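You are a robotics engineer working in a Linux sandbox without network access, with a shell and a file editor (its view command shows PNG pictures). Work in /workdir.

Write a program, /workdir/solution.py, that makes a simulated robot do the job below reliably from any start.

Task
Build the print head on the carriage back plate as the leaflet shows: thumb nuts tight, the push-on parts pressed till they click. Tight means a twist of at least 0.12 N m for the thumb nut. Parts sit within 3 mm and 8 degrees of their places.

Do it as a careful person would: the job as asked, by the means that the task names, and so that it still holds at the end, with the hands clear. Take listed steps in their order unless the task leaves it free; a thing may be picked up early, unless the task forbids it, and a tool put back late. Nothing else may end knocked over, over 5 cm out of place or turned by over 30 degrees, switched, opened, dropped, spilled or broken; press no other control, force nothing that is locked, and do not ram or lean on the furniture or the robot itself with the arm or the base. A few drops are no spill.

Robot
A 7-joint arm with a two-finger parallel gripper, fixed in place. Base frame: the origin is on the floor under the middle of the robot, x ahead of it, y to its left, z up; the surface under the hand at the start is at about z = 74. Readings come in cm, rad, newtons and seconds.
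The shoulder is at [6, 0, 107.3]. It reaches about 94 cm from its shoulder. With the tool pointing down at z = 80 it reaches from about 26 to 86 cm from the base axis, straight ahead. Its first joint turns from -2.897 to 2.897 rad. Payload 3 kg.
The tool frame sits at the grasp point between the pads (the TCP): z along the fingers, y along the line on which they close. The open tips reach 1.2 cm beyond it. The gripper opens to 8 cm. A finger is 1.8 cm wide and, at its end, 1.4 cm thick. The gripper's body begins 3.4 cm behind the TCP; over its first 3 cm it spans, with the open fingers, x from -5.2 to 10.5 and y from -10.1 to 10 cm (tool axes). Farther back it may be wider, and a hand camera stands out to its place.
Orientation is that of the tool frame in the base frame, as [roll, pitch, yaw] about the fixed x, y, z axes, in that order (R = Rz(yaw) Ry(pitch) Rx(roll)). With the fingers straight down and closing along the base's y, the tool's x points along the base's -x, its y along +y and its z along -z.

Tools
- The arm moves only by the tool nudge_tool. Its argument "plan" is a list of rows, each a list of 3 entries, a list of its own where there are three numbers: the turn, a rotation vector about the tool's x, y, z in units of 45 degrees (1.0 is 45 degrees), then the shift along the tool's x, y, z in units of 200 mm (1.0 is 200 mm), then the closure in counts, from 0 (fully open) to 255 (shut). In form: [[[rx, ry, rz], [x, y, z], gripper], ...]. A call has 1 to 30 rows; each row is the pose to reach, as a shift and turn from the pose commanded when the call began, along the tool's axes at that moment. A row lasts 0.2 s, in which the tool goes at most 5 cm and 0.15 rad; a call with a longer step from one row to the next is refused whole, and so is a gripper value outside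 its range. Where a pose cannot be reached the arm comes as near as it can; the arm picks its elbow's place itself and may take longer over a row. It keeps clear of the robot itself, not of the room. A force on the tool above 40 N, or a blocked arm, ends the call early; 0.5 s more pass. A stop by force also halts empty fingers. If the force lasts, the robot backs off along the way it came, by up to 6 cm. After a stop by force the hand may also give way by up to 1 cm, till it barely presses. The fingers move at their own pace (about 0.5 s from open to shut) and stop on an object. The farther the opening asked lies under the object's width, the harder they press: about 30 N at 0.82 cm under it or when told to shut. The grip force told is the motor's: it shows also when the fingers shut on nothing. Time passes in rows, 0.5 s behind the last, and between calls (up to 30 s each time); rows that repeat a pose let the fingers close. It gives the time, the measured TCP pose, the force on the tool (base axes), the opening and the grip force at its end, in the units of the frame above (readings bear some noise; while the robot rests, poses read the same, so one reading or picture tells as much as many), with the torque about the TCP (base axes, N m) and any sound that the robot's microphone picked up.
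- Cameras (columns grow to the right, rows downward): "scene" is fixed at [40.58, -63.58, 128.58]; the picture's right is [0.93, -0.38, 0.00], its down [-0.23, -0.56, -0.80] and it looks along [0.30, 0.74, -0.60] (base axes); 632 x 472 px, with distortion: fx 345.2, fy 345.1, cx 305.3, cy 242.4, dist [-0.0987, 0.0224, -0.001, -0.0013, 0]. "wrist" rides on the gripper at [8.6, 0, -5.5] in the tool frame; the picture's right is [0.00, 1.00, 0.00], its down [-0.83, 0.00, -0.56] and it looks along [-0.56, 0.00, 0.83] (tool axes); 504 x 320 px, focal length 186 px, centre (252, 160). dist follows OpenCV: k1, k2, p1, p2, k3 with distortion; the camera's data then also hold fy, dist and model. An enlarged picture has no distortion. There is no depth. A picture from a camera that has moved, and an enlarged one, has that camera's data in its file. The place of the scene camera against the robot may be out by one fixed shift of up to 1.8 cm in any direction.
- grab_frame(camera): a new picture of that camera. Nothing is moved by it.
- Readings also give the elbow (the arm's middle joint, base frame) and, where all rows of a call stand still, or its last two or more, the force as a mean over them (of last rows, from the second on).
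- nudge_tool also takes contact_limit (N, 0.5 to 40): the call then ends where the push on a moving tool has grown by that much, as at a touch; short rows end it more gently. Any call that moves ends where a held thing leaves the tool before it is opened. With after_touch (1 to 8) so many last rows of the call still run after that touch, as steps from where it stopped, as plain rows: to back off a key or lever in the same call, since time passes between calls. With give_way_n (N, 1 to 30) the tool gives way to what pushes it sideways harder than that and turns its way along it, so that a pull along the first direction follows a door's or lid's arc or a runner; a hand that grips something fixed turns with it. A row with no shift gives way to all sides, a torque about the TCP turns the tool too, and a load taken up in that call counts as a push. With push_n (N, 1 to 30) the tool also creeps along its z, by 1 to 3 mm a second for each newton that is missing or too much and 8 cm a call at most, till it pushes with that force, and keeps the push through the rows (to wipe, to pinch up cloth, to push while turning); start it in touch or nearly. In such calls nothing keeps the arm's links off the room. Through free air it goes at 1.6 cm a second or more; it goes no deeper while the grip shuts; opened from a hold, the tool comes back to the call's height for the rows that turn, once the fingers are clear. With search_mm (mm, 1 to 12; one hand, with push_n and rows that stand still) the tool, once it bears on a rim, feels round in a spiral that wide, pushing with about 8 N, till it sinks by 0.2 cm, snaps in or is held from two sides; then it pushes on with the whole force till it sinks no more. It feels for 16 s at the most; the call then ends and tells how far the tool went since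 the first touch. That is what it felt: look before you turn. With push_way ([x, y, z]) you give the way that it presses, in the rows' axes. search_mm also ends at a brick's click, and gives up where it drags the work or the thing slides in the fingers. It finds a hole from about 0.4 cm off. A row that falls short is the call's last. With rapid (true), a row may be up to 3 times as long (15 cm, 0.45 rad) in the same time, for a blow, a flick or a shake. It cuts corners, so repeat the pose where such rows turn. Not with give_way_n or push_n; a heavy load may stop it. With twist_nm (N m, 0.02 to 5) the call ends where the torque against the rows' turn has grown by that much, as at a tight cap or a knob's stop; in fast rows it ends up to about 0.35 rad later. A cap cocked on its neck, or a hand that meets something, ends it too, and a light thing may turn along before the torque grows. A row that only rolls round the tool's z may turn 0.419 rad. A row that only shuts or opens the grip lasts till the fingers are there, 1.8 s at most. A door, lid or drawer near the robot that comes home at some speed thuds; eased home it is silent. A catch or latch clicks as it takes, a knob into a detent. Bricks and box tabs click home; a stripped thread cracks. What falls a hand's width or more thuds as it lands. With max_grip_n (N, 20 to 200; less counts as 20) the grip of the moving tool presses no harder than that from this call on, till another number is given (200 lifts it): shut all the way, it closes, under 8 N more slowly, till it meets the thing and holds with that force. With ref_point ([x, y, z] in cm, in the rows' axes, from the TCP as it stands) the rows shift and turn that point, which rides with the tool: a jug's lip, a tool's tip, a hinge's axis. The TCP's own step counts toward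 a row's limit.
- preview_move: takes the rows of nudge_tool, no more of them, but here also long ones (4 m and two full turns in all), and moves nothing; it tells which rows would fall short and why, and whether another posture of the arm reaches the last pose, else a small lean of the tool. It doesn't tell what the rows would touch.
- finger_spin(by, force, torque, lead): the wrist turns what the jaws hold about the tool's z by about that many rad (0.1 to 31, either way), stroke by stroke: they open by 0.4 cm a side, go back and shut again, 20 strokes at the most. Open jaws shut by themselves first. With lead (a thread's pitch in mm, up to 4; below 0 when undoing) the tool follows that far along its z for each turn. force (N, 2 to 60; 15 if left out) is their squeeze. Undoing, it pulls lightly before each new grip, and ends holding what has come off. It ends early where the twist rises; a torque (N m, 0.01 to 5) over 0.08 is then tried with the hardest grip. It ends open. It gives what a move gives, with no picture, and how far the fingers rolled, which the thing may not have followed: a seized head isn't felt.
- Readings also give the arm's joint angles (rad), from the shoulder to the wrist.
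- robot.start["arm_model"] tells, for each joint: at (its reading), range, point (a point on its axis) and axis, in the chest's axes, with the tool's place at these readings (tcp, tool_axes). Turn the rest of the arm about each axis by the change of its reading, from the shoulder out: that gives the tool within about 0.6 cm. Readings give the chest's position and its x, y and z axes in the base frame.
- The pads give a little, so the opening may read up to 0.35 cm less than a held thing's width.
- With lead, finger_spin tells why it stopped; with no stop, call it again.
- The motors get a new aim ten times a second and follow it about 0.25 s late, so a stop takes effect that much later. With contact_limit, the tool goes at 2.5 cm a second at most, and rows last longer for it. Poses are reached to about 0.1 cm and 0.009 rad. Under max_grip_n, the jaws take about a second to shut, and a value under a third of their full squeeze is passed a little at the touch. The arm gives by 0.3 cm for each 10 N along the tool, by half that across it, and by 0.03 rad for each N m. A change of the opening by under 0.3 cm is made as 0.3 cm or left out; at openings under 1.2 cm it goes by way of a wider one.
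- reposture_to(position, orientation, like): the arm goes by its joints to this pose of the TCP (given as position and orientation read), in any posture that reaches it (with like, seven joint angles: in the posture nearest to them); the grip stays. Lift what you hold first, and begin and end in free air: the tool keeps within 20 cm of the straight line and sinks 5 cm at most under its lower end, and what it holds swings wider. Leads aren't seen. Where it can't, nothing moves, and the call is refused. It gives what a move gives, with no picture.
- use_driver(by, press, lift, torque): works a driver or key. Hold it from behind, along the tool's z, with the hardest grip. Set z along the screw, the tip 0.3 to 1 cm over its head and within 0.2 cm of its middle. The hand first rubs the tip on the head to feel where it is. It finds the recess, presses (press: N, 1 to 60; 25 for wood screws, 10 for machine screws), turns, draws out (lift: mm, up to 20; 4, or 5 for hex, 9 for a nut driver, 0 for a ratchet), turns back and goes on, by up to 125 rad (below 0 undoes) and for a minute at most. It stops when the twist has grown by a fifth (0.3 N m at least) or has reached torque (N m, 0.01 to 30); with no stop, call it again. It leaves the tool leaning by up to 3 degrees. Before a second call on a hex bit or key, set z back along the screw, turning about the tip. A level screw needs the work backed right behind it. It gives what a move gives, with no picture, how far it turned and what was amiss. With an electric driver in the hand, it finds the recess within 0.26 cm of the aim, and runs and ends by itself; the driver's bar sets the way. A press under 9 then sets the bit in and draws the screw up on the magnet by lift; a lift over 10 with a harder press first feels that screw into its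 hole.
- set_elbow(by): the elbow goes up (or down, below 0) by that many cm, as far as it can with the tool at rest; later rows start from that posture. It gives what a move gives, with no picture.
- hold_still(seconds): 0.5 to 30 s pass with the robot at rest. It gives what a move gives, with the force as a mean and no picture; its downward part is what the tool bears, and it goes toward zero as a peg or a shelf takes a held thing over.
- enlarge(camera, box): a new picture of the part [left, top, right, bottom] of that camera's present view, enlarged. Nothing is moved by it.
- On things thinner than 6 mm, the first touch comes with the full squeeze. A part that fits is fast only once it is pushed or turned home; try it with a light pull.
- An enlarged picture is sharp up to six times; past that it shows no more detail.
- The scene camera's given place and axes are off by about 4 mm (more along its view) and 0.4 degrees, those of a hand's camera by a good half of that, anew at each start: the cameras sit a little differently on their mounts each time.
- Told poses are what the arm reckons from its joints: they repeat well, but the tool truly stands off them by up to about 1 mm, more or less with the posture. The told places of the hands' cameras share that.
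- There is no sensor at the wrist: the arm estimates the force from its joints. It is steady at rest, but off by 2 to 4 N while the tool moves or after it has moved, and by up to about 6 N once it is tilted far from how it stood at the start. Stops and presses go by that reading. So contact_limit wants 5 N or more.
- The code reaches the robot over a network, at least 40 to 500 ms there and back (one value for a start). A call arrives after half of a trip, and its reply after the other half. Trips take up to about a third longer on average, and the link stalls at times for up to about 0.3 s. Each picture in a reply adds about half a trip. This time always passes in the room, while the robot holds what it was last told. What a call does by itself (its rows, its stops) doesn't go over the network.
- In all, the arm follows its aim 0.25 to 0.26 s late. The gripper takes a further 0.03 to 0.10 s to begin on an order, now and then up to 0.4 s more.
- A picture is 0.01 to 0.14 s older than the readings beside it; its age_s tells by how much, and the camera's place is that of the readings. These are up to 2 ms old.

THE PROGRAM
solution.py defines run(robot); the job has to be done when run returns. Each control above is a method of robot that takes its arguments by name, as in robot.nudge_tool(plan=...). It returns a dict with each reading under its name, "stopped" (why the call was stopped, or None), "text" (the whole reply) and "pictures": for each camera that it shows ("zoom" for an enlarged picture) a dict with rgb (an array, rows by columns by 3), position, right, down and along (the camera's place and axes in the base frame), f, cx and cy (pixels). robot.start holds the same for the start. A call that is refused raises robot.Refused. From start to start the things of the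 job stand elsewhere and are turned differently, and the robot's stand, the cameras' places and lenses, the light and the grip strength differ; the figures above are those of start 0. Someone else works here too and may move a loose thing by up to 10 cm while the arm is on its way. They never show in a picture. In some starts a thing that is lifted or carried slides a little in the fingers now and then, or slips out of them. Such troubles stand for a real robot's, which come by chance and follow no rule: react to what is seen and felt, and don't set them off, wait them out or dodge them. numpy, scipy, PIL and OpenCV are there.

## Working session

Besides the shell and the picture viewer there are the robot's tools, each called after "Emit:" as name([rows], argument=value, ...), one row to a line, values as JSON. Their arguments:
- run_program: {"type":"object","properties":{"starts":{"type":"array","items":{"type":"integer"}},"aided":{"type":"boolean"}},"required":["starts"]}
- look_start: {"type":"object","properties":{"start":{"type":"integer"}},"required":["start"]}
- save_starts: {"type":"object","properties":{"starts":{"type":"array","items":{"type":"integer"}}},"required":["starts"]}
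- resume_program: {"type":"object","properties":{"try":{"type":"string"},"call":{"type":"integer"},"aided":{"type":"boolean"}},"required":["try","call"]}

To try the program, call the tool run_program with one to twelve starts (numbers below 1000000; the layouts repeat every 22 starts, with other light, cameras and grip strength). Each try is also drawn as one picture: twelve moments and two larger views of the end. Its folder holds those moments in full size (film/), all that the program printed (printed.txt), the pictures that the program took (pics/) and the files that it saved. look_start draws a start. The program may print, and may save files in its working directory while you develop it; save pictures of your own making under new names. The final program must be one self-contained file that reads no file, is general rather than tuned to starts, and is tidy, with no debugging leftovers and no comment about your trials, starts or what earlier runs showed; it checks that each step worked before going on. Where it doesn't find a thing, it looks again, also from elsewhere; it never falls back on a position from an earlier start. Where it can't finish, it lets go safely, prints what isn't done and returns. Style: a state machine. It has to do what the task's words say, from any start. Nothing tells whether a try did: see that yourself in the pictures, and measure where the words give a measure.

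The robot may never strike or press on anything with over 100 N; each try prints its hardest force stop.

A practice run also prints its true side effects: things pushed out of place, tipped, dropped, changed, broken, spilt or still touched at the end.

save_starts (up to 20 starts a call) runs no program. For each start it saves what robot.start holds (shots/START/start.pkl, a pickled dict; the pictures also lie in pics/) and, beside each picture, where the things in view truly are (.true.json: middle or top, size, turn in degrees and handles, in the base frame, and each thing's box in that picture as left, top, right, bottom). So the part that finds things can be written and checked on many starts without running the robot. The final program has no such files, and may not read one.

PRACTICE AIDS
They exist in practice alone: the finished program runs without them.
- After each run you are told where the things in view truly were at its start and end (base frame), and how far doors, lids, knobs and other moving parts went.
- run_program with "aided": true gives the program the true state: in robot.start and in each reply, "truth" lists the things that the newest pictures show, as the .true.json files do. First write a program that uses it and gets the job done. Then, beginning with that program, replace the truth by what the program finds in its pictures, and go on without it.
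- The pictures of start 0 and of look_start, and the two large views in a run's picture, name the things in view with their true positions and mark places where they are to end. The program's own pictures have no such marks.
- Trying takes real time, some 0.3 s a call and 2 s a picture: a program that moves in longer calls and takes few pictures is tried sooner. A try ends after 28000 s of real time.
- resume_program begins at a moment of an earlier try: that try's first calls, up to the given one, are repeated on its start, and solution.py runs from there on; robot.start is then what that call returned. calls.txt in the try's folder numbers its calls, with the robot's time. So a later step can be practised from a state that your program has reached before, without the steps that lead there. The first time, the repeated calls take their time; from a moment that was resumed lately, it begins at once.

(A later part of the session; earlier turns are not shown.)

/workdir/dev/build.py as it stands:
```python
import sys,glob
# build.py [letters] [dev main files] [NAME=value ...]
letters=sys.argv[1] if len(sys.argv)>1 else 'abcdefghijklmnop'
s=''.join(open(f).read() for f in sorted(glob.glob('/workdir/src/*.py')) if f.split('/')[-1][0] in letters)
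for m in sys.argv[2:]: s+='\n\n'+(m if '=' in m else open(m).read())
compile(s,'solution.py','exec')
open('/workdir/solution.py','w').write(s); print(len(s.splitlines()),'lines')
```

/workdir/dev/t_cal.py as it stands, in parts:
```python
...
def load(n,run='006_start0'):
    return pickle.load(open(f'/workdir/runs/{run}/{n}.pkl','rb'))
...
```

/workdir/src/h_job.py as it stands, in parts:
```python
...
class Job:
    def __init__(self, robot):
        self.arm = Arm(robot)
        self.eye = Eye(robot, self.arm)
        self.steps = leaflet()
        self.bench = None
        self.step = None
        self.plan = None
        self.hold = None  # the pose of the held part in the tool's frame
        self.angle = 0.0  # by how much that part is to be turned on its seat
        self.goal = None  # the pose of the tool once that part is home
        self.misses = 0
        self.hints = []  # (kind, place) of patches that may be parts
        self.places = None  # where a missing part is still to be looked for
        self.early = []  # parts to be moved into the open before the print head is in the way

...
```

```bash
cd /workdir; cat src/f_arm.py src/g_plan.py
```

```text
# ----------------------------------------------------------------------------------------------
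# The arm and its hand camera
# ----------------------------------------------------------------------------------------------

SHOULDER = np.array([6.0, 0.0, 107.3])
DOWN = turn(Y, math.pi)
FULL_OPENING = 8.0
ROLL_MIDDLE = 0.785


def tool_pose(position, heading, lean=0.0):
    """Fingers down, the camera looking along the heading; a lean above zero lowers the camera's side."""
    return pose(position, Z * heading) @ turn(Y, -lean) @ DOWN


def polar(position):
    x, y = position[:2] - SHOULDER[:2]
    return np.array([math.hypot(x, y), math.atan2(y, x), position[2]])


def from_polar(radius, azimuth, z):
    return np.array([SHOULDER[0] + radius * math.cos(azimuth), radius * math.sin(azimuth), z])


def wrist_roll(tool):
    """How far the last joint stands from the middle of its range."""
    return wrap(math.atan2(-tool[0, 1], tool[1, 1]) - polar(tool[:3, 3])[1] - ROLL_MIDDLE)


def in_reach(tool):
    """Whether the arm gets there with some travel left in its joints."""
    radius, azimuth, _ = polar(tool[:3, 3])
    wrist = tool[:3, 3] - 20.7 * tool[:3, 2] - SHOULDER
    along = wrist @ tool[:3, 2]
    stretch = math.hypot(along, norm(wrist - along * tool[:3, 2]) - 8.8)
    outward = math.atan2(tool[:2, 2] @ (math.cos(azimuth), math.sin(azimuth)), -tool[2, 2])
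    return 22 < stretch < 70.3 and abs(wrist_roll(tool)) < 2.55 and outward < max(0.05, 0.0127 * radius - 0.36)


def path(start, end, step=4.4, turn_step=0.13):
    """Poses that lead round the shoulder from start to end and keep the last joint within its range."""
    first, last = polar(start[:3, 3]), polar(end[:3, 3])
    swing = wrist_roll(end) + last[1] - wrist_roll(start) - first[1]
    rest = rotvec_of(turn(Z, -swing) @ end @ inverse(start))
    length = norm((last - first) * (1, max(first[0], last[0]), 1))
    count = max(1, math.ceil(length / step), math.ceil((abs(swing) + norm(rest)) / turn_step))
    poses = []
    for done in np.arange(1, count + 1) / count:
        poses.append(turn(Z, done * swing) @ pose(rotvec=done * rest) @ start)
        poses[-1][:3, 3] = from_polar(*(first + done * (last - first)))
    return poses


class Arm:
    """Moves to poses of the base frame. The robot takes steps from its commanded pose, which aim keeps track of."""

    def __init__(self, robot):
        self.robot = robot
        self.asked_opening = FULL_OPENING
        self._read(robot.start)
        self.aim = self.tool

    def _read(self, reply):
        self.reply = reply
        self.tool = pose(reply["position"], Rotation.from_euler("xyz", reply["orientation"]).as_rotvec())
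        self.opening = reply["gripper_width"]
        self.stopped = bool(reply["stopped"])
        self.clicked = "click" in reply["text"]

    def follow(self, poses, openings=None, **options):
        """Runs one row for each pose; tells whether it got through all of them."""
        openings = openings or [self.asked_opening] * len(poses)
        steps = [inverse(self.aim) @ frame for frame in poses]
        rows = [
            [(rotvec_of(step) / (math.pi / 4)).tolist(), (step[:3, 3] / 20).tolist(), closure_for(opening)]
            for step, opening in zip(steps, openings)
        ]
        self._read(self.robot.nudge_tool(plan=rows, **options))
        self.asked_opening = openings[-1]
        self.aim = self.tool if self.stopped else poses[-1]
        return not self.stopped

    def move(self, target, opening=None):
        """Goes through free air; tells whether it arrived."""
        poses = path(self.aim, target)
        for first in range(0, len(poses), 22):
            some = poses[first : first + 22]
            self.follow(some, None if opening is None else [opening] * len(some))
            error = twist_between(some[-1], self.tool)
            if self.stopped or norm(error[:3]) > 0.6 or norm(error[3:]) > 0.05:
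                self.aim = self.tool
                return False
        self.aim = nudged(self.aim, 0.3 * error)
        return True

    def rise(self, height, opening=None):
        return self.move(shift(z=height) @ self.aim, opening)

    def descend(self, drops, limit):
        """Goes straight down, a row for each of the drops, till it touches; tells whether it did."""
        start = self.aim
        if not self.follow([shift(z=-drop) @ start for drop in drops], contact_limit=limit):
            self.aim = shift(z=self.tool[2, 3] - start[2, 3]) @ start
        return self.stopped

    def press(self, force, rows=5, **options):
        """Pushes along the fingers with a force."""
        start = self.aim
        self.follow([start] * rows, push_n=force, **options)
        self.aim = self.tool if options else shift(z=self.tool[2, 3] - start[2, 3]) @ start

    def grip(self, opening):
        self.follow([self.aim], [opening])


def closure_for(opening):
    return int(np.clip(round(255 * (1 - opening / FULL_OPENING)), 0, 255))


class Eye:
    def __init__(self, robot, arm):
        self.robot = robot
        self.arm = arm
        self.whole = robot.start["pictures"]["wrist"]
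        self.told_mount = inverse(arm.tool) @ camera_pose(self.whole)
        self.mount = self.told_mount

    def _picture(self, data):
        fingers = (finger_shape(self.arm.opening), inverse(self.mount))
        return Picture(data, camera_pose(data) @ inverse(self.told_mount), self.mount, [fingers])

    def wide(self):
        return self._picture(self.robot.grab_frame(camera="wrist")["pictures"]["wrist"])

    def enlarged(self, centre, zoom):
        size = np.array(self.whole["rgb"].shape[1::-1])
        half = size / 2 / np.clip(zoom, 1.01, 6)
        centre = np.clip(centre, half + 0.01, size - half - 0.01)
        box = np.concatenate([centre - half, centre + half]).tolist()
        return self._picture(self.robot.enlarge(camera="wrist", box=box)["pictures"]["zoom"])

    def on(self, points, margin=0.4):
        """A picture that just holds the points, with a margin in cm."""
        whole = Picture(self.whole, self.arm.tool, self.mount)
        pixels = whole.project(points) + 0.5
        border = margin * whole.focal / norm(np.mean(points, axis=0) - whole.camera[:3, 3])
        low, high = pixels.min(axis=0) - border, pixels.max(axis=0) + border
        return self.enlarged((low + high) / 2, (whole.size / (high - low)).min())

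    def calibrate(self):
        """Finds where the camera truly sits from how it sees the fingers; tells whether that worked."""
        fingers = finger_shape(FULL_OPENING)
        tips = [apply(self.arm.tool, fingers.points[fingers.points[:, 1] * side > 0]) for side in SIDES]
        sights = [(self.on(points, 0.8), fingers) for points in tips]
        for picture, _ in sights:
            picture.blockers = []

        def frames_of(state):
            return [inverse(nudged(self.told_mount, state))] * len(sights)

        offsets = lattice(0.08, (0.96, 0.96, 0.96))
        turned = -offsets @ self.told_mount[:3, :3]
        scores = sum(picture.match(fingers, inverse(self.told_mount), turned, 0.05) for picture, _ in sights)
        fit = fit_edges(sights, frames_of, [0.3] * 3 + [0.003] * 3, (*offsets[scores.argmax()], 0, 0, 0), (7, 5, 3, 2, 2))
        self.mount = nudged(self.told_mount, fit.state)
        return fit.share > 0.68

    def refine(self, pictures, shape, frame):
        """Fits a thing and the camera's place on the hand together to pictures from several sides."""

        def frames_of(state):
            return [inverse(picture.tool @ nudged(self.mount, state[6:])) @ nudged(frame, state[:6]) for picture in pictures]

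        spreads = (1, 1, 0.3, 0.002, 0.002, 0.2, 0.15, 0.15, 0.03, 0.002, 0.002, 0.002)
        fit = fit_edges([(picture, shape) for picture in pictures], frames_of, spreads, reaches=(10, 8, 6, 4, 3, 2, 2))
        fit.frame = nudged(frame, fit.state[:6])
        if fit.share > 0.6:
            self.mount = nudged(self.mount, fit.state[6:])
        return fit


# ----------------------------------------------------------------------------------------------
# What stands on the bench, and where the hand has room
# ----------------------------------------------------------------------------------------------

CELL = 0.2
CELLS = 640
TALLEST_PART = 4.6
MARGINS = (0.0, 0.2, 0.4, 0.6, 1.0, 1.4)


class Bench:
    """The things on the bench, and a map of heights in which all that is neither wood nor a part is furniture."""

    def __init__(self, frame):
        self.holder, self.back = Thing(HOLDER, frame), Thing(BACK, frame)
        self.mounted = [self.back]
        self.loose = []
        self.corner = frame[:2, 3] - CELL * CELLS / 2
        self.grid = np.dstack([self.corner + CELL * np.dstack(np.mgrid[:CELLS, :CELLS][::-1]), np.full((CELLS, CELLS), TABLE)])
        self.slant = np.full((CELLS, CELLS), np.inf)
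        self.free = np.zeros((CELLS, CELLS), bool)
        self.furniture = np.zeros((CELLS, CELLS), np.float32)

    @property
    def things(self):
        return [self.holder, *self.mounted, *self.loose]

    def seat_of(self, step):
        return self.back.frame @ shift(*step.seat)

    def follow(self, thing, frame):
        """Shifts and turns the print head in its holder so that one of its parts lies under the frame."""
        x, y, _, _, _, angle = twist_between(thing.frame, frame)
        change = nudged(thing.frame, np.array([x, y, 0, 0, 0, angle])) @ inverse(thing.frame)
        for part in self.mounted:
            part.frame = change @ part.frame

    def add(self, thing):
        """Lists a loose part in place of any that were thought to be where it is."""
        self.loose = [other for other in self.loose if norm(other.middle - thing.middle) > 0.6 * thing.kind.radius] + [thing]

    def cells(self, points):
        columns, rows = np.moveaxis(np.clip((points[..., :2] - self.corner) / CELL + 0.5, 0, CELLS - 1).astype(int), -1, 0)
        return rows, columns

    def record(self, picture):
        """Takes note of where the bench is free; of all pictures, the one from most nearly above counts."""
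        explained = bare_wood(tints_of(picture))
        for thing in self.things:
            explained |= grown(silhouette(picture, thing), 8)
        pixels = picture.project(self.grid)
        slant = np.linalg.norm(self.grid[..., :2] - picture.camera[:2, 3], axis=2)
        better = picture.inside(pixels) & (slant < self.slant + 0.5)
        self.slant[better] = slant[better]
        self.free[better] = sample(explained.astype(np.float32), pixels)[better] > 0.9
        for thing in self.things:
            self.free |= self._draw(np.zeros((CELLS, CELLS), np.float32), thing) > 0
        self._raise_furniture()

    def _raise_furniture(self):
        """Furniture is taken to rise from its foot like a leaning leaflet, and large pieces to start with a wall."""
        seen = np.isfinite(self.slant)
        labels, _ = ndimage.label(ndimage.binary_opening(self.free & seen, disc(2)))
        floor = np.isin(labels, np.nonzero(np.bincount(labels.ravel())[1:] * CELL**2 > 300)[0] + 1)
        blocked = ndimage.binary_opening(~floor & seen, disc(1)).astype(np.uint8)
        large = np.zeros_like(blocked)
        for contour in cv2.findContours(blocked, cv2.RETR_EXTERNAL, cv2.CHAIN_APPROX_SIMPLE)[0]:
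            hull = cv2.convexHull(contour)
            if cv2.contourArea(contour) * CELL**2 > 25:
                cv2.fillPoly(large, [hull if cv2.contourArea(hull) * CELL**2 < 400 else contour], 1)
        large = large[tuple(ndimage.distance_transform_edt(~seen, return_distances=False, return_indices=True))] | large
        depth = ndimage.distance_transform_edt(blocked | large) * CELL
        self.furniture = np.maximum((depth > 0) * (1.0 + 1.7 * depth), large * 4.4).clip(max=27).astype(np.float32)

    def _draw(self, heights, thing):
        for corners, _, _ in thing.kind.shape.solids:
            corners = apply(thing.frame, corners)
            hull = cv2.convexHull(np.round((corners[:, :2] - self.corner) / CELL * 16).astype(np.int32))
            left, top, width, height = cv2.boundingRect(np.clip(hull // 16, 0, CELLS - 1))
            window = heights[top : top + height + 1, left : left + width + 1]
            solid = np.zeros(window.shape, np.float32)
            cv2.fillConvexPoly(solid, hull - 16 * np.int32([left, top]), corners[:, 2].max() - TABLE, shift=4)
            np.maximum(window, solid, out=window)
        return heights

    def heights(self, without=(), added=()):
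        heights = self.furniture.copy()
        for thing in (*self.things, *added):
            if thing not in without:
                self._draw(heights, thing)
        return heights


class Room:
    """The room that the bench leaves, if some things are taken away and others are added."""

    def __init__(self, bench, without=(), added=()):
        self.bench = bench
        heights = bench.heights(without, added)
        self.layers = [TABLE + cv2.dilate(heights, disc(margin / CELL)) for margin in MARGINS]

    def around(self, points, below=0.0):
        """The widest margin that the points keep sideways; below zero, how deep they would strike something."""
        cells = self.bench.cells(points)
        depths = [(layer[cells] + below - points[:, 2]).max() for layer in self.layers]
        return max((margin for margin, depth in zip(MARGINS, depths) if depth <= 0), default=-depths[0])

    def for_hand(self, tool, opening):
        points, below = hand_points(round(opening, 1))
        return self.around(apply(tool, points), below)

    def sight(self, tool, point):
        """Whether the camera has a free view of the point."""
        return self.around(np.linspace(point, apply(tool, (8.6, 0, -5.5)), 30)[3:]) >= 0.2

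    def travel_height(self, start, end, opening, load=None):
        """The height of the tool at which it and the points that it carries pass over everything on the way."""
        points, below = hand_points(round(opening, 1))
        if load is not None:
            points, below = np.vstack([points, load]), np.concatenate([below, np.zeros(len(load))])
        least = TALLEST_PART if norm(end[:2, 3] - start[:2, 3]) > 3 else 0
        needs = []
        for tool in [start, *path(start, end, 1.2, 0.1)]:
            placed = apply(tool, points)
            ground = np.maximum(self.layers[4][self.bench.cells(placed)], TABLE + least)
            needs.append(tool[2, 3] + (ground + below - placed[:, 2]).max())
        return max(needs) + 0.8


# ----------------------------------------------------------------------------------------------
# Choosing how to take a part and where to bring it
# ----------------------------------------------------------------------------------------------

SPARE_OPENING = 0.9
HOVER = 4.0
LEANS = np.radians((0, 8, -8, 16, -16, 22, -22, 28, -28, -36))
RIGHTING_LEAN = math.radians(-50)
HEADINGS = np.arange(24) * FULL_TURN / 24


@dataclass
class Grasp:
    grip: Grip
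    heading: float
    lean: float
    tool: np.ndarray
    room: float = 0.0
    merit: float = 0.0

    @property
    def opening(self):
        return self.grip.width + SPARE_OPENING


def grasp_of(thing, grip, heading, lean):
    if thing.upright:
        tips = apply(thing.frame, grip.point)
    else:
        low, high = thing.corners[:, 2].min(), thing.corners[:, 2].max()
        tips = np.append(thing.middle[:2], max(low + 0.15, high - 1.7))
    rise = 1.2 * math.cos(lean) + 0.9 * abs(math.sin(lean))
    return Grasp(grip, heading, lean, tool_pose(tips + Z * rise, heading, lean))


def grasps(thing, room, leans):
    """All ways within reach to take the thing, the best first."""
    found = []
    for grip in thing.kind.grips:
        axis = thing.frame[:3, :3] @ grip.axis if thing.kind.period else np.cross(thing.frame[:3, 2], Z)
        if thing.upright and not thing.kind.period:
            headings = HEADINGS
        else:
            headings = [math.atan2(axis[1], axis[0]) + side * math.pi / 2 for side in SIDES] if abs(axis[2]) < 0.3 else []
        for grasp in (grasp_of(thing, grip, heading, lean) for heading in headings for lean in leans):
            if in_reach(grasp.tool) and in_reach(shift(z=HOVER) @ grasp.tool):
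                grasp.room = room.for_hand(grasp.tool, grasp.opening)
                ease = 0.3 * room.sight(grasp.tool, thing.middle) - 0.6 * abs(grasp.lean) - 0.06 * abs(wrist_roll(grasp.tool))
                grasp.merit = min(grasp.room, 1.0) + ease
                found.append(grasp)
    return sorted(found, key=lambda grasp: -grasp.merit)


def best_seating(kind, seat, hold, width, room):
    """(merit, turn of the part on its seat) for a part that has the pose hold in the tool's frame."""
    options = []
    for angle in np.arange(0, FULL_TURN - 0.01, kind.period or FULL_TURN / 24):
        tool = seat @ turn(Z, angle) @ inverse(hold)
        if in_reach(tool):
            margin = room.for_hand(tool, width + 0.5)
            view = room.sight(tool, seat[:3, 3] + Z)
            options.append((min(margin, 0.6) + 0.3 * view - 0.1 * abs(wrist_roll(tool)), angle))
    return max(options, default=None)


@dataclass
class Plan:
    thing: Thing
    grasp: Grasp
    to_seat: bool  # if not, the part is set down where it can be taken better
    turn_up: bool = False

    @property
    def hold(self):
        return inverse(self.grasp.tool) @ self.thing.frame


def mounting_plan(thing, seat, room):
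    """A plan that takes an upright part straight to its seat."""
    for grasp in grasps(thing, room, LEANS[:1]) if thing.upright else ():
        plan = Plan(thing, grasp, to_seat=True)
        if grasp.grip.mounts and grasp.room >= 0.2 and best_seating(thing.kind, seat, plan.hold, grasp.grip.width, room):
            return plan
    return None


def righting_plan(thing, room):
    """A plan that takes a fallen part from its top end with a steep lean, so that the hand can turn it up."""
    for grasp in grasps(thing, room, [RIGHTING_LEAN]):
        ahead = np.array([math.cos(grasp.heading), math.sin(grasp.heading), 0])
        if grasp.room >= 0.2 and (thing.frame[:3, 2] @ ahead > 0.7 or thing.frame[2, 2] < -0.7):
            return Plan(thing, grasp, to_seat=False, turn_up=True)
    return None


def shifting_plan(thing, room, least_room=0.2):
    """A plan that takes the part in whichever way there is."""
    found = [grasp for grasp in grasps(thing, room, LEANS) if grasp.room >= least_room]
    return Plan(thing, found[0], to_seat=False) if found else None


def useful_plan(thing, seat, room):
    return mounting_plan(thing, seat, room) if thing.upright else righting_plan(thing, room)


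def clearing_plan(thing, bench):
    """A plan that takes away a loose neighbour which keeps the hand from the part."""
    others = sorted((other for other in bench.loose if other is not thing), key=lambda other: norm(other.middle - thing.middle))
    near = [other for other in others[:6] if norm(other.middle - thing.middle) < 17]
    if shifting_plan(thing, Room(bench, [thing, *near])):
        for group in (group for count in (1, 2, 3) for group in combinations(near, count)):
            if shifting_plan(thing, Room(bench, [thing, *group])):
                plan = best_of(shifting_plan(other, Room(bench, [other])) for other in group)
                if plan:
                    return plan
    return None


def best_of(plans):
    return max(filter(None, plans), key=lambda plan: plan.grasp.merit + plan.to_seat, default=None)


def plan_for(things, seat, bench):
    """The most direct plan that brings one of the parts nearer to the seat; with no seat, out into the open."""
    rooms = [(thing, Room(bench, [thing])) for thing in things]
    return (
        (seat is not None and best_of(useful_plan(thing, seat, room) for thing, room in rooms))
        or best_of(shifting_plan(thing, room) for thing, room in rooms)
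        or best_of(clearing_plan(thing, bench) for thing in things)
        or best_of(shifting_plan(thing, room, -0.3) for thing, room in rooms)
    )


def hemmed_in(bench, steps):
    """The loose parts that the hand would no longer get at when their turn comes."""
    found = []
    for thing in bench.loose:
        last = max(index for index, step in enumerate(steps) if step.kind is thing.kind)
        built = [Thing(step.kind, bench.seat_of(step)) for step in steps[:last]]
        if not shifting_plan(thing, Room(bench, bench.loose, built), 0.4):
            found.append(thing)
    return found


def free_spots(bench, near):
    """Spots in easy reach with much room round them, the best first."""
    room = ndimage.distance_transform_edt((bench.heights() == 0) & np.isfinite(bench.slant))[::10, ::10].ravel() * CELL
    spots = bench.grid[::10, ::10].reshape(-1, 3)
    radii = np.linalg.norm(spots[:, :2] - SHOULDER[:2], axis=1)
    distances = sum(np.linalg.norm(spots - place, axis=1) for place in (near, bench.holder.middle))
    merits = np.minimum(room, 9) - 0.3 * np.maximum(np.abs(radii - 52) - 8, 0) - 0.04 * distances
    return spots[np.argsort(-merits)[:12]]


def setting_down(plan, hold, seat, bench):
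    """The tool's pose at which the held part rests on a free spot, from where it can be taken further."""
    kind, room = plan.thing.kind, Room(bench)
    leans = plan.grasp.lean + np.radians(np.arange(90, 40, -2)) if plan.turn_up else [plan.grasp.lean]
    fallback = None
    for spot in free_spots(bench, plan.thing.middle):
        for heading in polar(spot)[1] + np.radians(sorted(range(-105, 196, 15), key=abs)):
            for lean in leans:
                tool = tool_pose(spot, heading, lean)
                tool[2, 3] += TABLE - apply(tool @ hold, kind.shape.corners)[:, 2].min()
                if room.for_hand(shift(z=0.1) @ tool, plan.grasp.opening) >= 0.6:
                    break
            else:
                continue
            if in_reach(tool) and room.around(apply(shift(z=0.3) @ tool @ hold, kind.shape.points)) >= 1.0:
                thing = Thing(kind, settled(kind, tool @ hold))
                if useful_plan(thing, seat, room):
                    return tool
                fallback = tool if fallback is None else fallback
    return fallback


def settled(kind, frame):
    """The pose in which the part comes to rest on the bench if it is let go."""
    axes = [side * axis for axis in np.eye(3) for side in SIDES]
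    up = frame[:3, :3] @ max(axes, key=lambda axis: frame[2, :3] @ axis)
    result = nudged(frame, np.concatenate([np.zeros(3), unit(np.cross(up, Z)) * math.acos(min(up[2], 1))]))
    return shift(z=TABLE - apply(result, kind.shape.corners)[:, 2].min()) @ result
```

```bash
cd /workdir; sed -i 's/^        self.misses = 0\n        self.hints//' src/h_job.py; python3 - <<'E'
p='src/h_job.py'; s=open(p).read()
s=s.replace("        self.misses = 0\n        self.hints = []","        self.misses = 0\n        self.clicked = False\n        self.hints = []")
open(p,'w').write(s)
E
python3 dev/build.py abcdefgh dev/m_note.py SKIP_NUTS=True; python3 -m pyflakes solution.py 2>&1 | head
```

```text
1920 lines
python3.13: No module named pyflakes
```

Emit:
run_program(starts=[0,1])

```text
start 0: the program ran to its end; ended at 275 s after 226 calls; force stops 0; side effects: none; picture: runs/015_start0/film.png
truly, at the start (base frame, cm): wheel spacer middle [65.1, 37.4, 74.5], turned 125.0 degrees; carriage wheel middle [71.0, 15.3, 74.5], turned 64.0 degrees; wheel spacer middle [50.1, 25.6, 74.5], turned -38.0 degrees; carriage wheel middle [70.8, 36.2, 74.5], turned -80.0 degrees; carriage wheel middle [63.9, 29.5, 74.5], turned -84.0 degrees; wheel spacer middle [51.2, 7.8, 74.5], turned -139.0 degrees; carriage wheel middle [68.6, 19.9, 74.5], turned -171.0 degrees; carriage front plate middle [61.5, -7.8, 75.4], turned -106.0 degrees; hot end middle [76.7, 2.1, 75.1], turned -21.0 degrees; hot end fan middle [69.0, 4.1, 74.5], turned 12.0 degrees; thumb nut middle [61.0, 35.8, 74.6], turned -86.0 degrees; thumb nut middle [46.1, 27.1, 74.6], turned 101.0 degrees; thumb nut middle [75.8, 12.3, 74.6], turned -102.0 degrees; thumb nut middle [74.1, 42.4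, 74.6], turned 163.0 degrees; hot end clamp middle [75.4, 26.8, 74.5], turned 32.0 degrees; fan shroud middle [76.5, 17.4, 76.3], turned -87.0 degrees
truly, at the end (base frame, cm): wheel spacer middle [65.1, 37.4, 74.5], turned 125.0 degrees; carriage wheel middle [71.0, 15.3, 74.5], turned 64.0 degrees; wheel spacer middle [50.1, 25.6, 74.5], turned -38.0 degrees; carriage wheel middle [70.8, 36.2, 74.5], turned -80.0 degrees; carriage wheel middle [63.9, 29.5, 74.5], turned -84.0 degrees; wheel spacer middle [50.8, 36.5, 74.5], turned -32.0 degrees; carriage wheel middle [68.6, 19.9, 74.5], turned -171.0 degrees; carriage front plate middle [61.5, -7.8, 75.4], turned -106.0 degrees; hot end middle [76.7, 2.1, 75.1], turned -21.0 degrees; hot end fan middle [69.0, 4.1, 74.5], turned 12.0 degrees; thumb nut middle [61.0, 35.8, 74.6], turned -86.0 degrees; thumb nut middle [46.1, 27.1, 74.6], turned 101.0 degrees; thumb nut middle [75.8, 12.3, 74.6], turned -102.0 degrees; thumb nut middle [74.1, 42.4, 74.6], turned 163.0 degrees; hot end clamp middle [75.4, 26.8, 74.5], turned 32.0 degrees; fan shroud middle [76.5, 17.4, 76.3], turned -87.0 degrees
gave up: the spacer could not be fitted  
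done 0 real 259 cpu 20

start 1: the program ran to its end; ended at 396 s after 240 calls; force stops 2, the hardest at 40 N; side effects: none; picture: runs/015_start1/film.png
truly, at the start (base frame, cm): carriage wheel middle [37.3, 5.7, 74.5], turned 111.0 degrees; carriage wheel middle [39.3, -0.9, 74.5], turned 16.0 degrees; wheel spacer middle [67.4, -16.1, 74.5], turned 67.0 degrees; carriage wheel middle [77.7, 3.6, 74.5], turned -68.0 degrees; carriage wheel middle [68.5, 26.9, 74.5], turned 4.0 degrees; carriage front plate middle [55.4, -10.7, 75.4], turned -92.0 degrees; hot end middle [68.4, -7.3, 75.1], turned -100.0 degrees; hot end fan middle [48.0, 7.4, 74.5], turned -120.0 degrees; thumb nut middle [69.6, 19.5, 74.6], turned 4.0 degrees; thumb nut middle [60.4, 16.1, 74.7], turned 3.0 degrees; thumb nut middle [51.4, 16.6, 74.6], turned 85.0 degrees; thumb nut middle [51.9, 25.0, 74.6], turned -110.0 degrees; hot end clamp middle [77.1, 9.3, 74.5], turned -32.0 degrees; fan shroud middle [69.4, 13.0, 76.3], turned -107.0 degrees; fan guard middle [76.4, 16.7, 74.4], turned 17.0 degrees; yellow air duct middle [69.7, -22.7, 75.1], turned 158.0 degrees
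truly, at the end (base frame, cm): carriage wheel middle [37.3, 5.7, 74.5], turned 111.0 degrees; wheel spacer middle [72.6, 22.8, 74.5], turned -81.0 degrees; carriage wheel middle [39.3, -0.9, 74.5], turned 16.0 degrees; carriage wheel middle [77.7, 3.6, 74.5], turned -68.0 degrees; wheel spacer middle [54.3, 34.5, 74.5], turned -122.0 degrees; carriage wheel middle [68.5, 26.9, 74.5], turned 4.0 degrees; carriage front plate middle [55.4, -10.7, 75.4], turned -92.0 degrees; hot end middle [68.4, -7.3, 75.1], turned -100.0 degrees; hot end fan middle [48.0, 7.4, 74.5], turned -120.0 degrees; thumb nut middle [69.6, 19.5, 74.6], turned 4.0 degrees; thumb nut middle [60.4, 16.1, 74.7], turned 3.0 degrees; thumb nut middle [51.4, 16.6, 74.6], turned 85.0 degrees; thumb nut middle [51.9, 25.0, 74.6], turned -110.0 degrees; hot end clamp middle [77.1, 9.3, 74.5], turned -32.0 degrees; fan shroud middle [69.4, 13.0, 76.3], turned -107.0 degrees; fan guard middle [76.4, 16.7, 74.4], turned 17.0 degrees
gave up: the spacer could not be fitted {'stops so far': '2, the hardest at 40 N'} 
done 0 real 318 cpu 26
```

```bash
cd /workdir; cut -c1-260 runs/015_start0/log.txt | head -70
```

```text
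1 jig guess [.60 .86] [60.48 16.57 73.99] -1.57
13 jig [60.60 16.48 74.03] -1.57 [.84 .91 .81] [.12 -.09 .04 -.001 -.001 -.000] [-.08 -.02 -.00 .001 -.001 .000] [8.51 .01 -5.50] 0.10
18 scan [40.57 39.45 74.03] [('thumb nut', [46.2, 27.0, 74.7], 0.92), ('spacer', [50.3, 25.6, 74.5], 0.86)] [] #0
20 scan [40.60 16.45 74.03] [('guard', [40.7, 18.2, 74.4], 0.92), ('spacer', [51.3, 7.8, 74.5], 0.9)] [] #1
22 scan [40.64 -6.55 74.03] [] [('hot end', [53.0, -21.0, 75.0]), ('hot end', [53.0, -24.0, 75.0])] #2
25 scan [58.64 -6.52 74.03] [('front plate', [61.6, -7.8, 75.4], 0.81), ('fan', [69.1, 4.1, 74.5], 0.82)] [('hot end', [53.0, -21.0, 75.0]), ('hot end', [70.0, -21.0, 75.0]), ('hot end', [63.0, -23.0, 75.0]), ('fan', [55.0, -21.0, 75.0]), ('wheel', [55.0, -21.
29 scan [58.60 16.48 74.03] [('wheel', [70.9, 36.2, 74.5], 0.78), ('wheel', [64.0, 29.5, 74.5], 0.76), ('wheel', [71.2, 15.3, 74.5], 0.72), ('wheel', [68.6, 19.8, 74.5], 0.65)] [('guard', [64.0, 30.0, 75.0]), ('thumb nut', [61.0, 35.0, 75.0]), ('yellow duct', 
31 scan [58.57 39.48 74.03] [('thumb nut', [61.1, 35.8, 74.7], 0.95), ('spacer', [65.1, 37.4, 74.5], 0.81)] [] #5
33 scan [76.57 39.51 74.03] [('clamp', [75.5, 26.8, 74.5], 0.96), ('thumb nut', [74.2, 42.3, 74.7], 0.96)] [('spacer', [83.0, 37.0, 75.0]), ('spacer', [83.0, 57.0, 75.0]), ('spacer', [82.0, 43.0, 75.0])] #6
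36 scan [76.60 16.51 74.03] [('hot end', [76.8, 2.0, 75.1], 0.76), ('shroud', [76.6, 17.3, 76.3], 0.85), ('thumb nut', [75.9, 12.2, 74.7], 0.85), ('spacer', [72.1, 10.9, 74.5], 0.82)] [('spacer', [82.0, 36.0, 75.0])] #7
39 scan [76.64 -6.49 74.03] [('green duct', [83.0, -11.2, 75.1], 0.88), ('yellow duct', [76.1, -10.6, 75.1], 0.98)] [('hot end', [70.0, -21.0, 75.0]), ('wheel', [69.0, -21.0, 75.0]), ('thumb nut', [76.0, -11.0, 75.0]), ('spacer', [83.0, -4.0, 75.0]), ('spacer'
39 survey 20 ['clamp', 'fan', 'front plate', 'green duct', 'guard', 'hot end', 'shroud', 'spacer', 'spacer', 'spacer', 'spacer', 'thumb nut', 'thumb nut', 'thumb nut', 'thumb nut', 'wheel', 'wheel', 'wheel', 'wheel', 'yellow duct'] early ['clamp', 'hot end']
-- call 29 real 42
39 approach spacer [51.30 7.82 74.50] seat 1.05 0.00 1.40
47 close look 0.94 [-.01 -.03 .01 .001 .000 -.000] #9
51 gripped 1.05 30.30 [.04 -.03 -.07 -.003 .003 .006]
54 held 1.00 [-.16 -.04 -.05 -.000 -.012 -.000] [.05 .04 .01] #10
56 held 1.00 [.00 .00 -.00 .000 -.000 .000] [.04 .02 .01] #11
60 set down [50.60 36.48 75.31] True 1.83 -0.01 [-.10 -.10 1.90] [.01 .01 1.00]
-- call 44 real 60
61 approach spacer [50.78 36.52 74.50] seat 1.57 0.00 1.40
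64 close look 0.89 [.05 -.13 -.00 -.000 .000 .000] #12
67 gripped 1.05 29.80 [-.02 .01 -.02 .000 -.004 .002]
70 held 1.00 [-.19 -.04 -.03 .000 -.002 .000] [.05 .04 .01] #13
73 held 1.00 [-.01 -.00 .00 .000 .001 .000] [.04 .03 .01] #14
76 set down [50.60 36.48 75.37] True 1.79 -0.00 [.40 -.70 2.00] [-.00 -.00 1.00]
-- call 58 real 75
77 approach spacer [50.77 36.60 74.50] seat 1.57 0.00 1.40
80 close look 0.88 [.05 -.13 .01 -.001 -.000 -.000] #15
83 gripped 1.05 29.30 [-.00 -.03 -.02 .004 .001 -.000]
87 held 0.94 [-.13 -.04 -.06 .000 .013 -.000] [.06 .04 .01] #16
90 held 1.00 [-.08 -.00 .05 .000 -.015 -.000] [.04 .03 .01] #17
92 set down [50.60 36.48 75.34] True 1.76 0.05 [-.50 -.30 .80] [.01 .00 1.00]
-- call 72 real 92
95 approach spacer [50.81 36.54 74.50] seat 1.57 0.00 1.40
97 close look 0.89 [-.04 .01 -.00 -.000 .000 .000] #18
101 gripped 1.05 30.10 [.01 -.00 .00 -.002 .004 -.005]
104 held 1.00 [-.24 -.04 -.05 -.000 -.003 -.000] [.05 .04 .01] #19
108 held 1.00 [-.00 -.00 .00 .000 .001 .000] [.04 .03 .01] #20
110 set down [50.60 36.48 75.38] False 1.78 0.00 [-1.80 -1.40 5.10] [-.01 -.00 1.00]
-- call 86 real 109
113 approach spacer [50.81 36.55 74.50] seat 1.57 0.00 1.40
115 close look 0.92 [.03 -.11 .00 -.000 .000 -.000] #21
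119 gripped 1.05 30.00 [-.03 -.02 .02 .002 .002 -.005]
122 held 1.00 [-.17 -.04 -.04 -.000 -.002 .000] [.05 .04 .01] #22
125 held 1.00 [-.00 .00 .00 .000 .002 -.000] [.04 .03 .01] #23
128 set down [50.60 36.48 75.40] True 1.79 -0.01 [.90 -.60 2.20] [-.00 .00 1.00]
-- call 100 real 125
129 approach spacer [50.84 36.57 74.50] seat 1.57 0.00 1.40
132 close look 0.85 [.04 -.13 .00 -.000 .000 -.000] #24
135 gripped 1.05 29.60 [.00 .00 .03 -.002 -.002 -.000]
138 held 1.00 [-.15 -.04 -.05 -.000 -.002 -.000] [.05 .04 .01] #25
141 held 1.00 [.00 -.00 .00 .000 .000 .000] [.04 .03 .01] #26
144 set down [50.60 36.48 75.39] True 1.81 -0.00 [.40 .20 1.00] [.00 -.00 1.00]
-- call 114 real 140
145 approach spacer [50.75 36.56 74.50] seat 1.57 0.00 1.40
148 close look 0.88 [.02 -.12 .01 -.001 -.000 -.000] #27
151 gripped 1.05 30.30 [-.02 -.02 .02 -.003 -.004 -.001]
154 held 1.00 [-.18 -.04 .01 .000 -.007 .000] [.05 .04 .01] #28
157 held 1.00 [.00 .00 -.00 .000 .002 .000] [.04 .03 .01] #29
159 set down [50.60 36.48 75.45] True 1.81 -0.03 [-.50 -1.50 1.50] [.01 .00 1.00]
-- call 128 real 157
161 approach spacer [50.73 36.57 74.50] seat 1.57 0.00 1.40
163 close look 0.96 [.06 -.09 -.00 -.000 -.000 .000] #30
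167 gripped 1.05 29.70 [-.01 -.00 -.03 .002 -.002 -.001]
170 held 0.94 [-.14 -.03 -.03 .000 .007 -.000] [.06 .04 .01] #31
173 held 1.00 [-.01 -.01 .00 .000 -.009 -.000] [.04 .03 .01] #32
175 set down [50.60 36.48 75.37] False 1.79 -0.01 [-2.30 -1.60 5.50] [.00 .00 1.00]
-- call 142 real 174
177 approach spacer [50.73 36.59 74.50] seat 1.57 0.00 1.40
```

```bash
cd /workdir; cut -c1-260 runs/015_start1/log.txt | grep -v scan | head -70
```

```text
1 jig guess [.31 .31] [87.72 17.47 74.24] 1.52
1 jig guess [.61 .89] [60.49 6.40 74.07] -1.57
17 jig [60.40 6.53 74.01] -1.57 [.85 .90 .86] [-.09 .13 -.06 -.000 .000 -.000] [.12 .06 -.00 -.000 -.000 -.000] [8.82 .16 -5.45] 0.00
54 gone wheel [68.68 -7.70 74.50] 0.42
54 survey 20 ['clamp', 'fan', 'front plate', 'green duct', 'guard', 'shroud', 'spacer', 'spacer', 'spacer', 'spacer', 'spacer', 'thumb nut', 'thumb nut', 'thumb nut', 'thumb nut', 'wheel', 'wheel', 'wheel', 'wheel', 'yellow duct'] early ['clamp', 'spacer']
-- call 30 real 49
54 approach spacer [67.49 -6.60 74.50] shift 6.02 -0.14 0.00
62 close look 0.28 [.73 -.17 -.00 -.000 .000 .000] #9
-- call 41 real 64
74 approach spacer [67.19 -16.12 74.50] seat 0.52 0.00 1.40
78 close look 0.95 [.01 -.00 -.01 -.000 -.000 .000] #14
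83 gripped 1.09 39.10 [.05 -.04 -.05 -.003 -.002 -.000]
88 held 0.92 [.04 .08 -.02 .000 -.002 .000] [.07 .05 .01] #15
93 held 1.00 [-.03 -.00 .02 -.000 -.000 -.000] [.04 .03 .01] #16
97 set down [42.40 28.53 75.35] False 1.79 -0.01 [-.40 .20 4.90] [.00 .00 1.00]
-- call 56 real 84
99 approach spacer [60.93 26.25 74.50] seat 1.31 0.00 1.40
105 close look 0.94 [.01 -.06 -.01 -.000 .000 .000] #17
111 gripped 1.05 38.40 [.03 -.03 .04 .001 .003 -.003]
114 held 0.96 [.10 .06 -.01 .000 -.008 .000] [.06 .04 .01] #18
118 held 1.00 [-.01 .00 .01 -.000 .002 -.000] [.04 .03 .01] #19
122 set down [54.40 34.53 75.45] False 1.79 -0.01 [-.30 -1.30 4.90] [.01 .01 1.00]
-- call 72 real 107
124 approach spacer [54.34 34.56 74.50] seat 1.31 0.00 1.40
127 close look 0.91 [.02 .05 -.02 -.000 -.000 .000] #20
132 gripped 1.05 40.00 [-.00 -.04 -.01 .004 .001 .001]
136 held 0.98 [.11 .06 -.01 .000 -.008 -.000] [.06 .04 .01] #21
140 held 1.00 [.00 -.00 .00 -.000 .003 -.000] [.04 .03 .01] #22
144 set down [54.40 34.53 75.40] False 1.81 -0.03 [-1.20 -.90 5.00] [.00 .00 1.00]
-- call 86 real 127
146 approach spacer [54.38 34.52 74.50] seat 1.31 0.00 1.40
149 close look 0.92 [.04 .04 -.01 -.000 -.000 .000] #23
154 gripped 1.09 38.80 [.00 -.03 .04 .005 .004 -.005]
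158 held 0.98 [.11 .06 -.01 -.000 -.003 .000] [.06 .04 .01] #24
164 held 0.94 [-.01 .01 .00 -.001 .001 .000] [.04 .03 .01] #25
168 set down [54.40 34.53 75.46] True 1.78 0.00 [-.40 -.20 1.90] [.00 .00 1.00]
-- call 100 real 145
170 approach spacer [54.29 34.60 74.50] seat 1.31 0.00 1.40
173 close look 0.94 [.03 .04 -.01 -.000 .000 .000] #26
178 gripped 1.09 39.20 [-.02 .04 -.06 .002 -.002 .001]
182 held 1.00 [.10 .07 -.00 .000 -.009 .000] [.06 .04 .01] #27
186 held 1.00 [.01 .00 -.01 -.000 .004 -.000] [.04 .03 .01] #28
190 set down [54.40 34.53 75.36] True 1.82 -0.03 [-.10 .60 1.90] [-.00 -.00 1.00]
-- call 114 real 162
192 approach spacer [54.22 34.49 74.50] seat 1.31 0.00 1.40
195 close look 0.92 [.00 .06 -.01 -.000 -.000 .000] #29
200 gripped 1.09 39.00 [-.01 -.01 .02 -.004 -.000 -.005]
204 held 0.98 [.15 .07 -.07 .000 -.002 .000] [.06 .04 .01] #30
208 held 1.00 [-.02 .00 .01 -.000 .001 -.000] [.04 .03 .01] #31
212 set down [54.40 34.53 75.37] True 1.79 -0.02 [-.50 .80 1.50] [-.00 -.00 1.00]
-- call 128 real 184
215 approach spacer [54.25 34.54 74.50] seat 1.31 0.00 1.40
217 close look 0.93 [.04 .01 -.01 -.000 .000 .000] #32
223 gripped 1.09 38.80 [.01 .06 .02 -.004 .001 -.003]
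226 held 0.96 [.05 .07 -.00 .000 -.006 .000] [.05 .04 .01] #33
231 held 1.00 [.00 .00 .00 -.000 .002 -.000] [.04 .03 .01] #34
235 set down [54.40 34.53 75.44] True 1.81 -0.04 [-1.40 .00 1.90] [.00 -.01 1.00]
-- call 142 real 202
237 approach spacer [54.26 34.52 74.50] seat 1.31 0.00 1.40
240 close look 0.93 [.03 .02 -.01 -.000 -.000 .000] #35
245 gripped 1.17 0.20 [.01 .02 .20 -.001 -.003 .003]
250 held 1.00 [.12 .07 -.21 .000 .001 -.000] [.06 .04 .01] #36
256 held 1.00 [.00 .00 -.00 -.000 -.003 .000] [.04 .03 .01] #37
260 set down [54.40 34.53 75.41] True 1.79 -0.02 [-.80 -.80 2.30] [.00 -.00 1.00]
-- call 156 real 220
262 approach spacer [54.18 34.50 74.50] seat 1.31 0.00 1.40
265 close look 0.91 [.03 .05 -.01 -.000 -.000 .000] #38
270 gripped 1.09 39.40 [-.04 .01 .02 -.004 .001 .001]
274 held 0.98 [.11 .07 -.04 .000 -.006 .000] [.06 .04 .01] #39
278 held 1.00 [-.00 .00 .01 -.000 .003 -.000] [.04 .03 .01] #40
```

```bash
cd /workdir; cat dev/mont.py dev/tools.py; python3 dev/mont.py /tmp/m.png 3 runs/015_start0/n012.jpg runs/015_start0/n013.jpg runs/015_start0/n014.jpg runs/015_start1/n020.jpg runs/015_start1/n021.jpg runs/015_start1/n022.jpg; grep -n -B12 -A8 "40 N" runs/015_start1/replies.txt | grep -v "^[0-9]*-\(chest\|elbow\|joint\)" | head -60; python3 -c "
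import json;print(json.load(open('shots/0/pics/000_wrist.true.json')) if 0 else '')"; ls shots | head -3; ls shots/1/* | head
```

```text
import sys,cv2,numpy as np
def mont(files,out,cols=3,scale=1.0,gamma=0.75,rot=True):
    ims=[]
    for f in files:
        a=cv2.imread(f) if isinstance(f,str) else f
        a=(255*(a/255.)**gamma).astype('uint8')
        if rot: a=a[::-1,::-1]
        if scale!=1: a=cv2.resize(a,None,fx=scale,fy=scale,interpolation=cv2.INTER_CUBIC if scale>1 else cv2.INTER_AREA)
        ims.append(a)
    h=max(i.shape[0] for i in ims); w=max(i.shape[1] for i in ims)
    rows=(len(ims)+cols-1)//cols
    M=np.zeros((rows*h,cols*w,3),np.uint8)
    for k,a in enumerate(ims): M[(k//cols)*h:(k//cols)*h+a.shape[0],(k%cols)*w:(k%cols)*w+a.shape[1]]=a
    cv2.imwrite(out,M)
if __name__=='__main__':
    mont(sys.argv[4:],sys.argv[1],int(sys.argv[2]),float(sys.argv[3]))
import pickle,sys,glob,os,time
sys.path.insert(0,'/workdir/dev')
from mont import mont
def use(*names):
    g=sys._getframe(1).f_globals
    for n in names:
        f=glob.glob(f'/workdir/src/{n}_*.py')[0]
        exec(compile(open(f).read(),f,'exec'),g)
def overlay(pic,items,scale=2,crop=None):
    import cv2,numpy as np
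    im=cv2.resize((255*(pic.rgb[...,::-1]/255.)**0.75).astype('uint8'),None,fx=scale,fy=scale,interpolation=cv2.INTER_CUBIC)
    for shape,frame in items:
        pts,px,n=pic.visible_edges(shape,frame)
        if not len(pts): continue
        off,w=pic.nearest_edges(px,n,2)
        for p,o,ww in zip(px,off,w):
            c=(0,255,0) if (ww>0 and abs(o)<1.2) else (255,0,255)
            cv2.circle(im,tuple(int(round(((v+0.5)*scale-0.5)*16)) for v in p),14,c,-1,cv2.LINE_AA,4)
    return im
def loadp(path):
    import numpy as np
    g=sys._getframe(1).f_globals; d=pickle.load(open(path,'rb'))
    return g['Picture'](d,d['tool'],g['inverse'](d['tool'])@d['camera'])
1348-position: [54.3, 34.56, 75.61]
1349-orientation: [-3.138, 0.0, -1.829]
1350-ft_force: [0.1, 1.9, 4.5]
1351-mean force: [-4.52, -3.68, 12.15]
1352-wrist_torque: [-0.25, -0.03, 0.12]
1353-gripper_width: 1.17
1354-grasp_force: 0.2
1360:stops so far: 1, the hardest at 40 N
1361:stopped in row 1: the force on the tool passed its limit at 40 N (the readings are from after the stop); the commanded pose is now the measured one
1362-#148 nudge_tool {'plan': 2}
1363-time_s: 246.6
1364-position: [54.23, 34.5, 81.21]
1365-orientation: [-3.138, -0.002, -1.829]
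1366-ft_force: [0.1, -0.9, 1.2]
1367-wrist_torque: [0.06, -0.13, 0.04]
1368-gripper_width: 1.09
1369-grasp_force: 38.7
1375:stops so far: 1, the hardest at 40 N
1376-#149 nudge_tool {'plan': 10}
1377-time_s: 249.7
1378-position: [63.89, 11.1, 82.85]
1379-orientation: [-3.138, -0.002, -0.588]
1380-ft_force: [0.5, 0.7, 1.4]
1381-wrist_torque: [-0.25, 0.3, 0.04]
1382-gripper_width: 1.09
1383-grasp_force: 39.0
1389:stops so far: 1, the hardest at 40 N
1390-#151 nudge_tool {'plan': 15}
1391-time_s: 254.6
1392-position: [54.41, 34.55, 81.18]
1393-orientation: [-3.141, 0.002, -2.517]
1394-ft_force: [0.3, -1.2, 0.4]
1395-wrist_torque: [0.25, 0.05, 0.05]
1396-gripper_width: 1.09
1397-grasp_force: 38.8
1403:stops so far: 1, the hardest at 40 N
1404-#152 nudge_tool {'plan': 1}
1405-time_s: 255.9
1406-position: [54.44, 34.52, 77.17]
1407-orientation: [-3.14, 0.002, -2.522]
1408-ft_force: [-1.2, 0.2, 0.8]
1409-wrist_torque: [-0.15, -0.2, 0.27]
1410-gripper_width: 1.09
1411-grasp_force: 39.2
1417:stops so far: 1, the hardest at 40 N
1418-#154 nudge_tool {'plan': 9, 'contact_limit': 6}
1419-time_s: 259.7
1420-position: [54.34, 34.53, 75.39]
1421-orientation: [-3.14, 0.002, -2.524]
1422-ft_force: [-0.8, -0.8, 2.3]
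1423-wrist_torque: [-0.07, -0.08, 0.32]
1424-gripper_width: 1.09
1425-grasp_force: 38.9
1431:stops so far: 1, the hardest at 40 N
1432-stopped in row 9: the force on the tool changed by as much as was asked; the commanded pose now lies on the row's line, as far along as the tool got
1433-#155 nudge_tool {'plan': 1}
1434-time_s: 261.1
1435-position: [54.34, 34.53, 75.39]
1436-orientation: [-3.14, 0.002, -2.524]
1437-ft_force: [-0.6, -0.8, 2.0]

0
1
10
shots/1/start.pkl

shots/1/pics:
000_scene.json
000_scene.png
000_scene.true.json
000_wrist.json
000_wrist.png
000_wrist.true.jsonTraceback (most recent call last):
  File "/workdir/dev/mont.py", line 16, in <module>
    mont(sys.argv[4:],sys.argv[1],int(sys.argv[2]),float(sys.argv[3]))
                                                   ~~~~~^^^^^^^^^^^^^
ValueError: could not convert string to float: 'runs/015_start0/n012.jpg'
```

```bash
cd /workdir; python3 dev/mont.py /tmp/m.png 3 1 runs/015_start0/n012.jpg runs/015_start0/n013.jpg runs/015_start0/n014.jpg runs/015_start1/n020.jpg runs/015_start1/n021.jpg runs/015_start1/n022.jpg; sed -n 1318,1348p runs/015_start1/replies.txt | grep -v "^\(chest\|elbow\|joint\)"; head -c 500 shots/1/pics/000_wrist.true.json; grep -n "passed its limit" -B14 runs/015_start1/replies.txt | tail -15| grep -v "^[0-9]*-\(chest\|elbow\|joint\)"
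```

```text
#145 nudge_tool {'plan': 1}
time_s: 241.8
position: [54.27, 34.55, 78.43]
orientation: [-3.138, -0.002, -1.829]
ft_force: [0.0, -0.5, 1.3]
wrist_torque: [0.04, 0.0, 0.09]
gripper_width: 2.11
grasp_force: 0.1
#146 nudge_tool {'plan': 6, 'contact_limit': 12}
time_s: 244.0
position: [54.27, 34.54, 75.41]
orientation: [-3.138, -0.002, -1.829]
ft_force: [-1.2, -0.7, 1.6]
wrist_torque: [0.11, -0.18, 0.14]
gripper_width: 2.11
grasp_force: 0.1
#147 nudge_tool {'plan': 1}
time_s: 245.2
position: [54.3, 34.56, 75.61]
{"time_s": 0.0, "things": [{"name": "carriage wheel", "centre": [37.3, 5.7, 74.5], "size": [2.4, 2.4, 1.0], "yaw": 111.0, "tilt": 0, "foot_top_z": [74.0, 75.0], "box": [105, 75, 123, 91]}, {"name": "carriage wheel", "centre": [39.3, -0.9, 74.5], "size": [2.4, 2.4, 1.0], "yaw": 16.0, "tilt": 0, "foot_top_z": [74.0, 75.0], "box": [71, 87, 89, 102]}, {"name": "wheel spacer", "centre": [67.4, -16.1, 74.5], "size": [1.2, 1.2, 1.0], "yaw": 67.0, "tilt": 0, "foot_top_z": [74.0, 75.0], "box": [73, 204, 2289-time_s: 381.6
2290-position: [54.26, 34.59, 75.57]
2291-orientation: [3.142, -0.002, -1.836]
2292-ft_force: [-1.7, -0.5, 3.5]
2293-mean force: [-0.99, -0.37, 6.06]
2294-wrist_torque: [0.2, 0.03, 0.35]
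2295-gripper_width: 1.01
2296-grasp_force: 39.1
2302-stops so far: 2, the hardest at 40 N
2303:stopped in row 1: the force on the tool passed its limit at 40 N (the readings are from after the stop); the commanded pose is now the measured one
```

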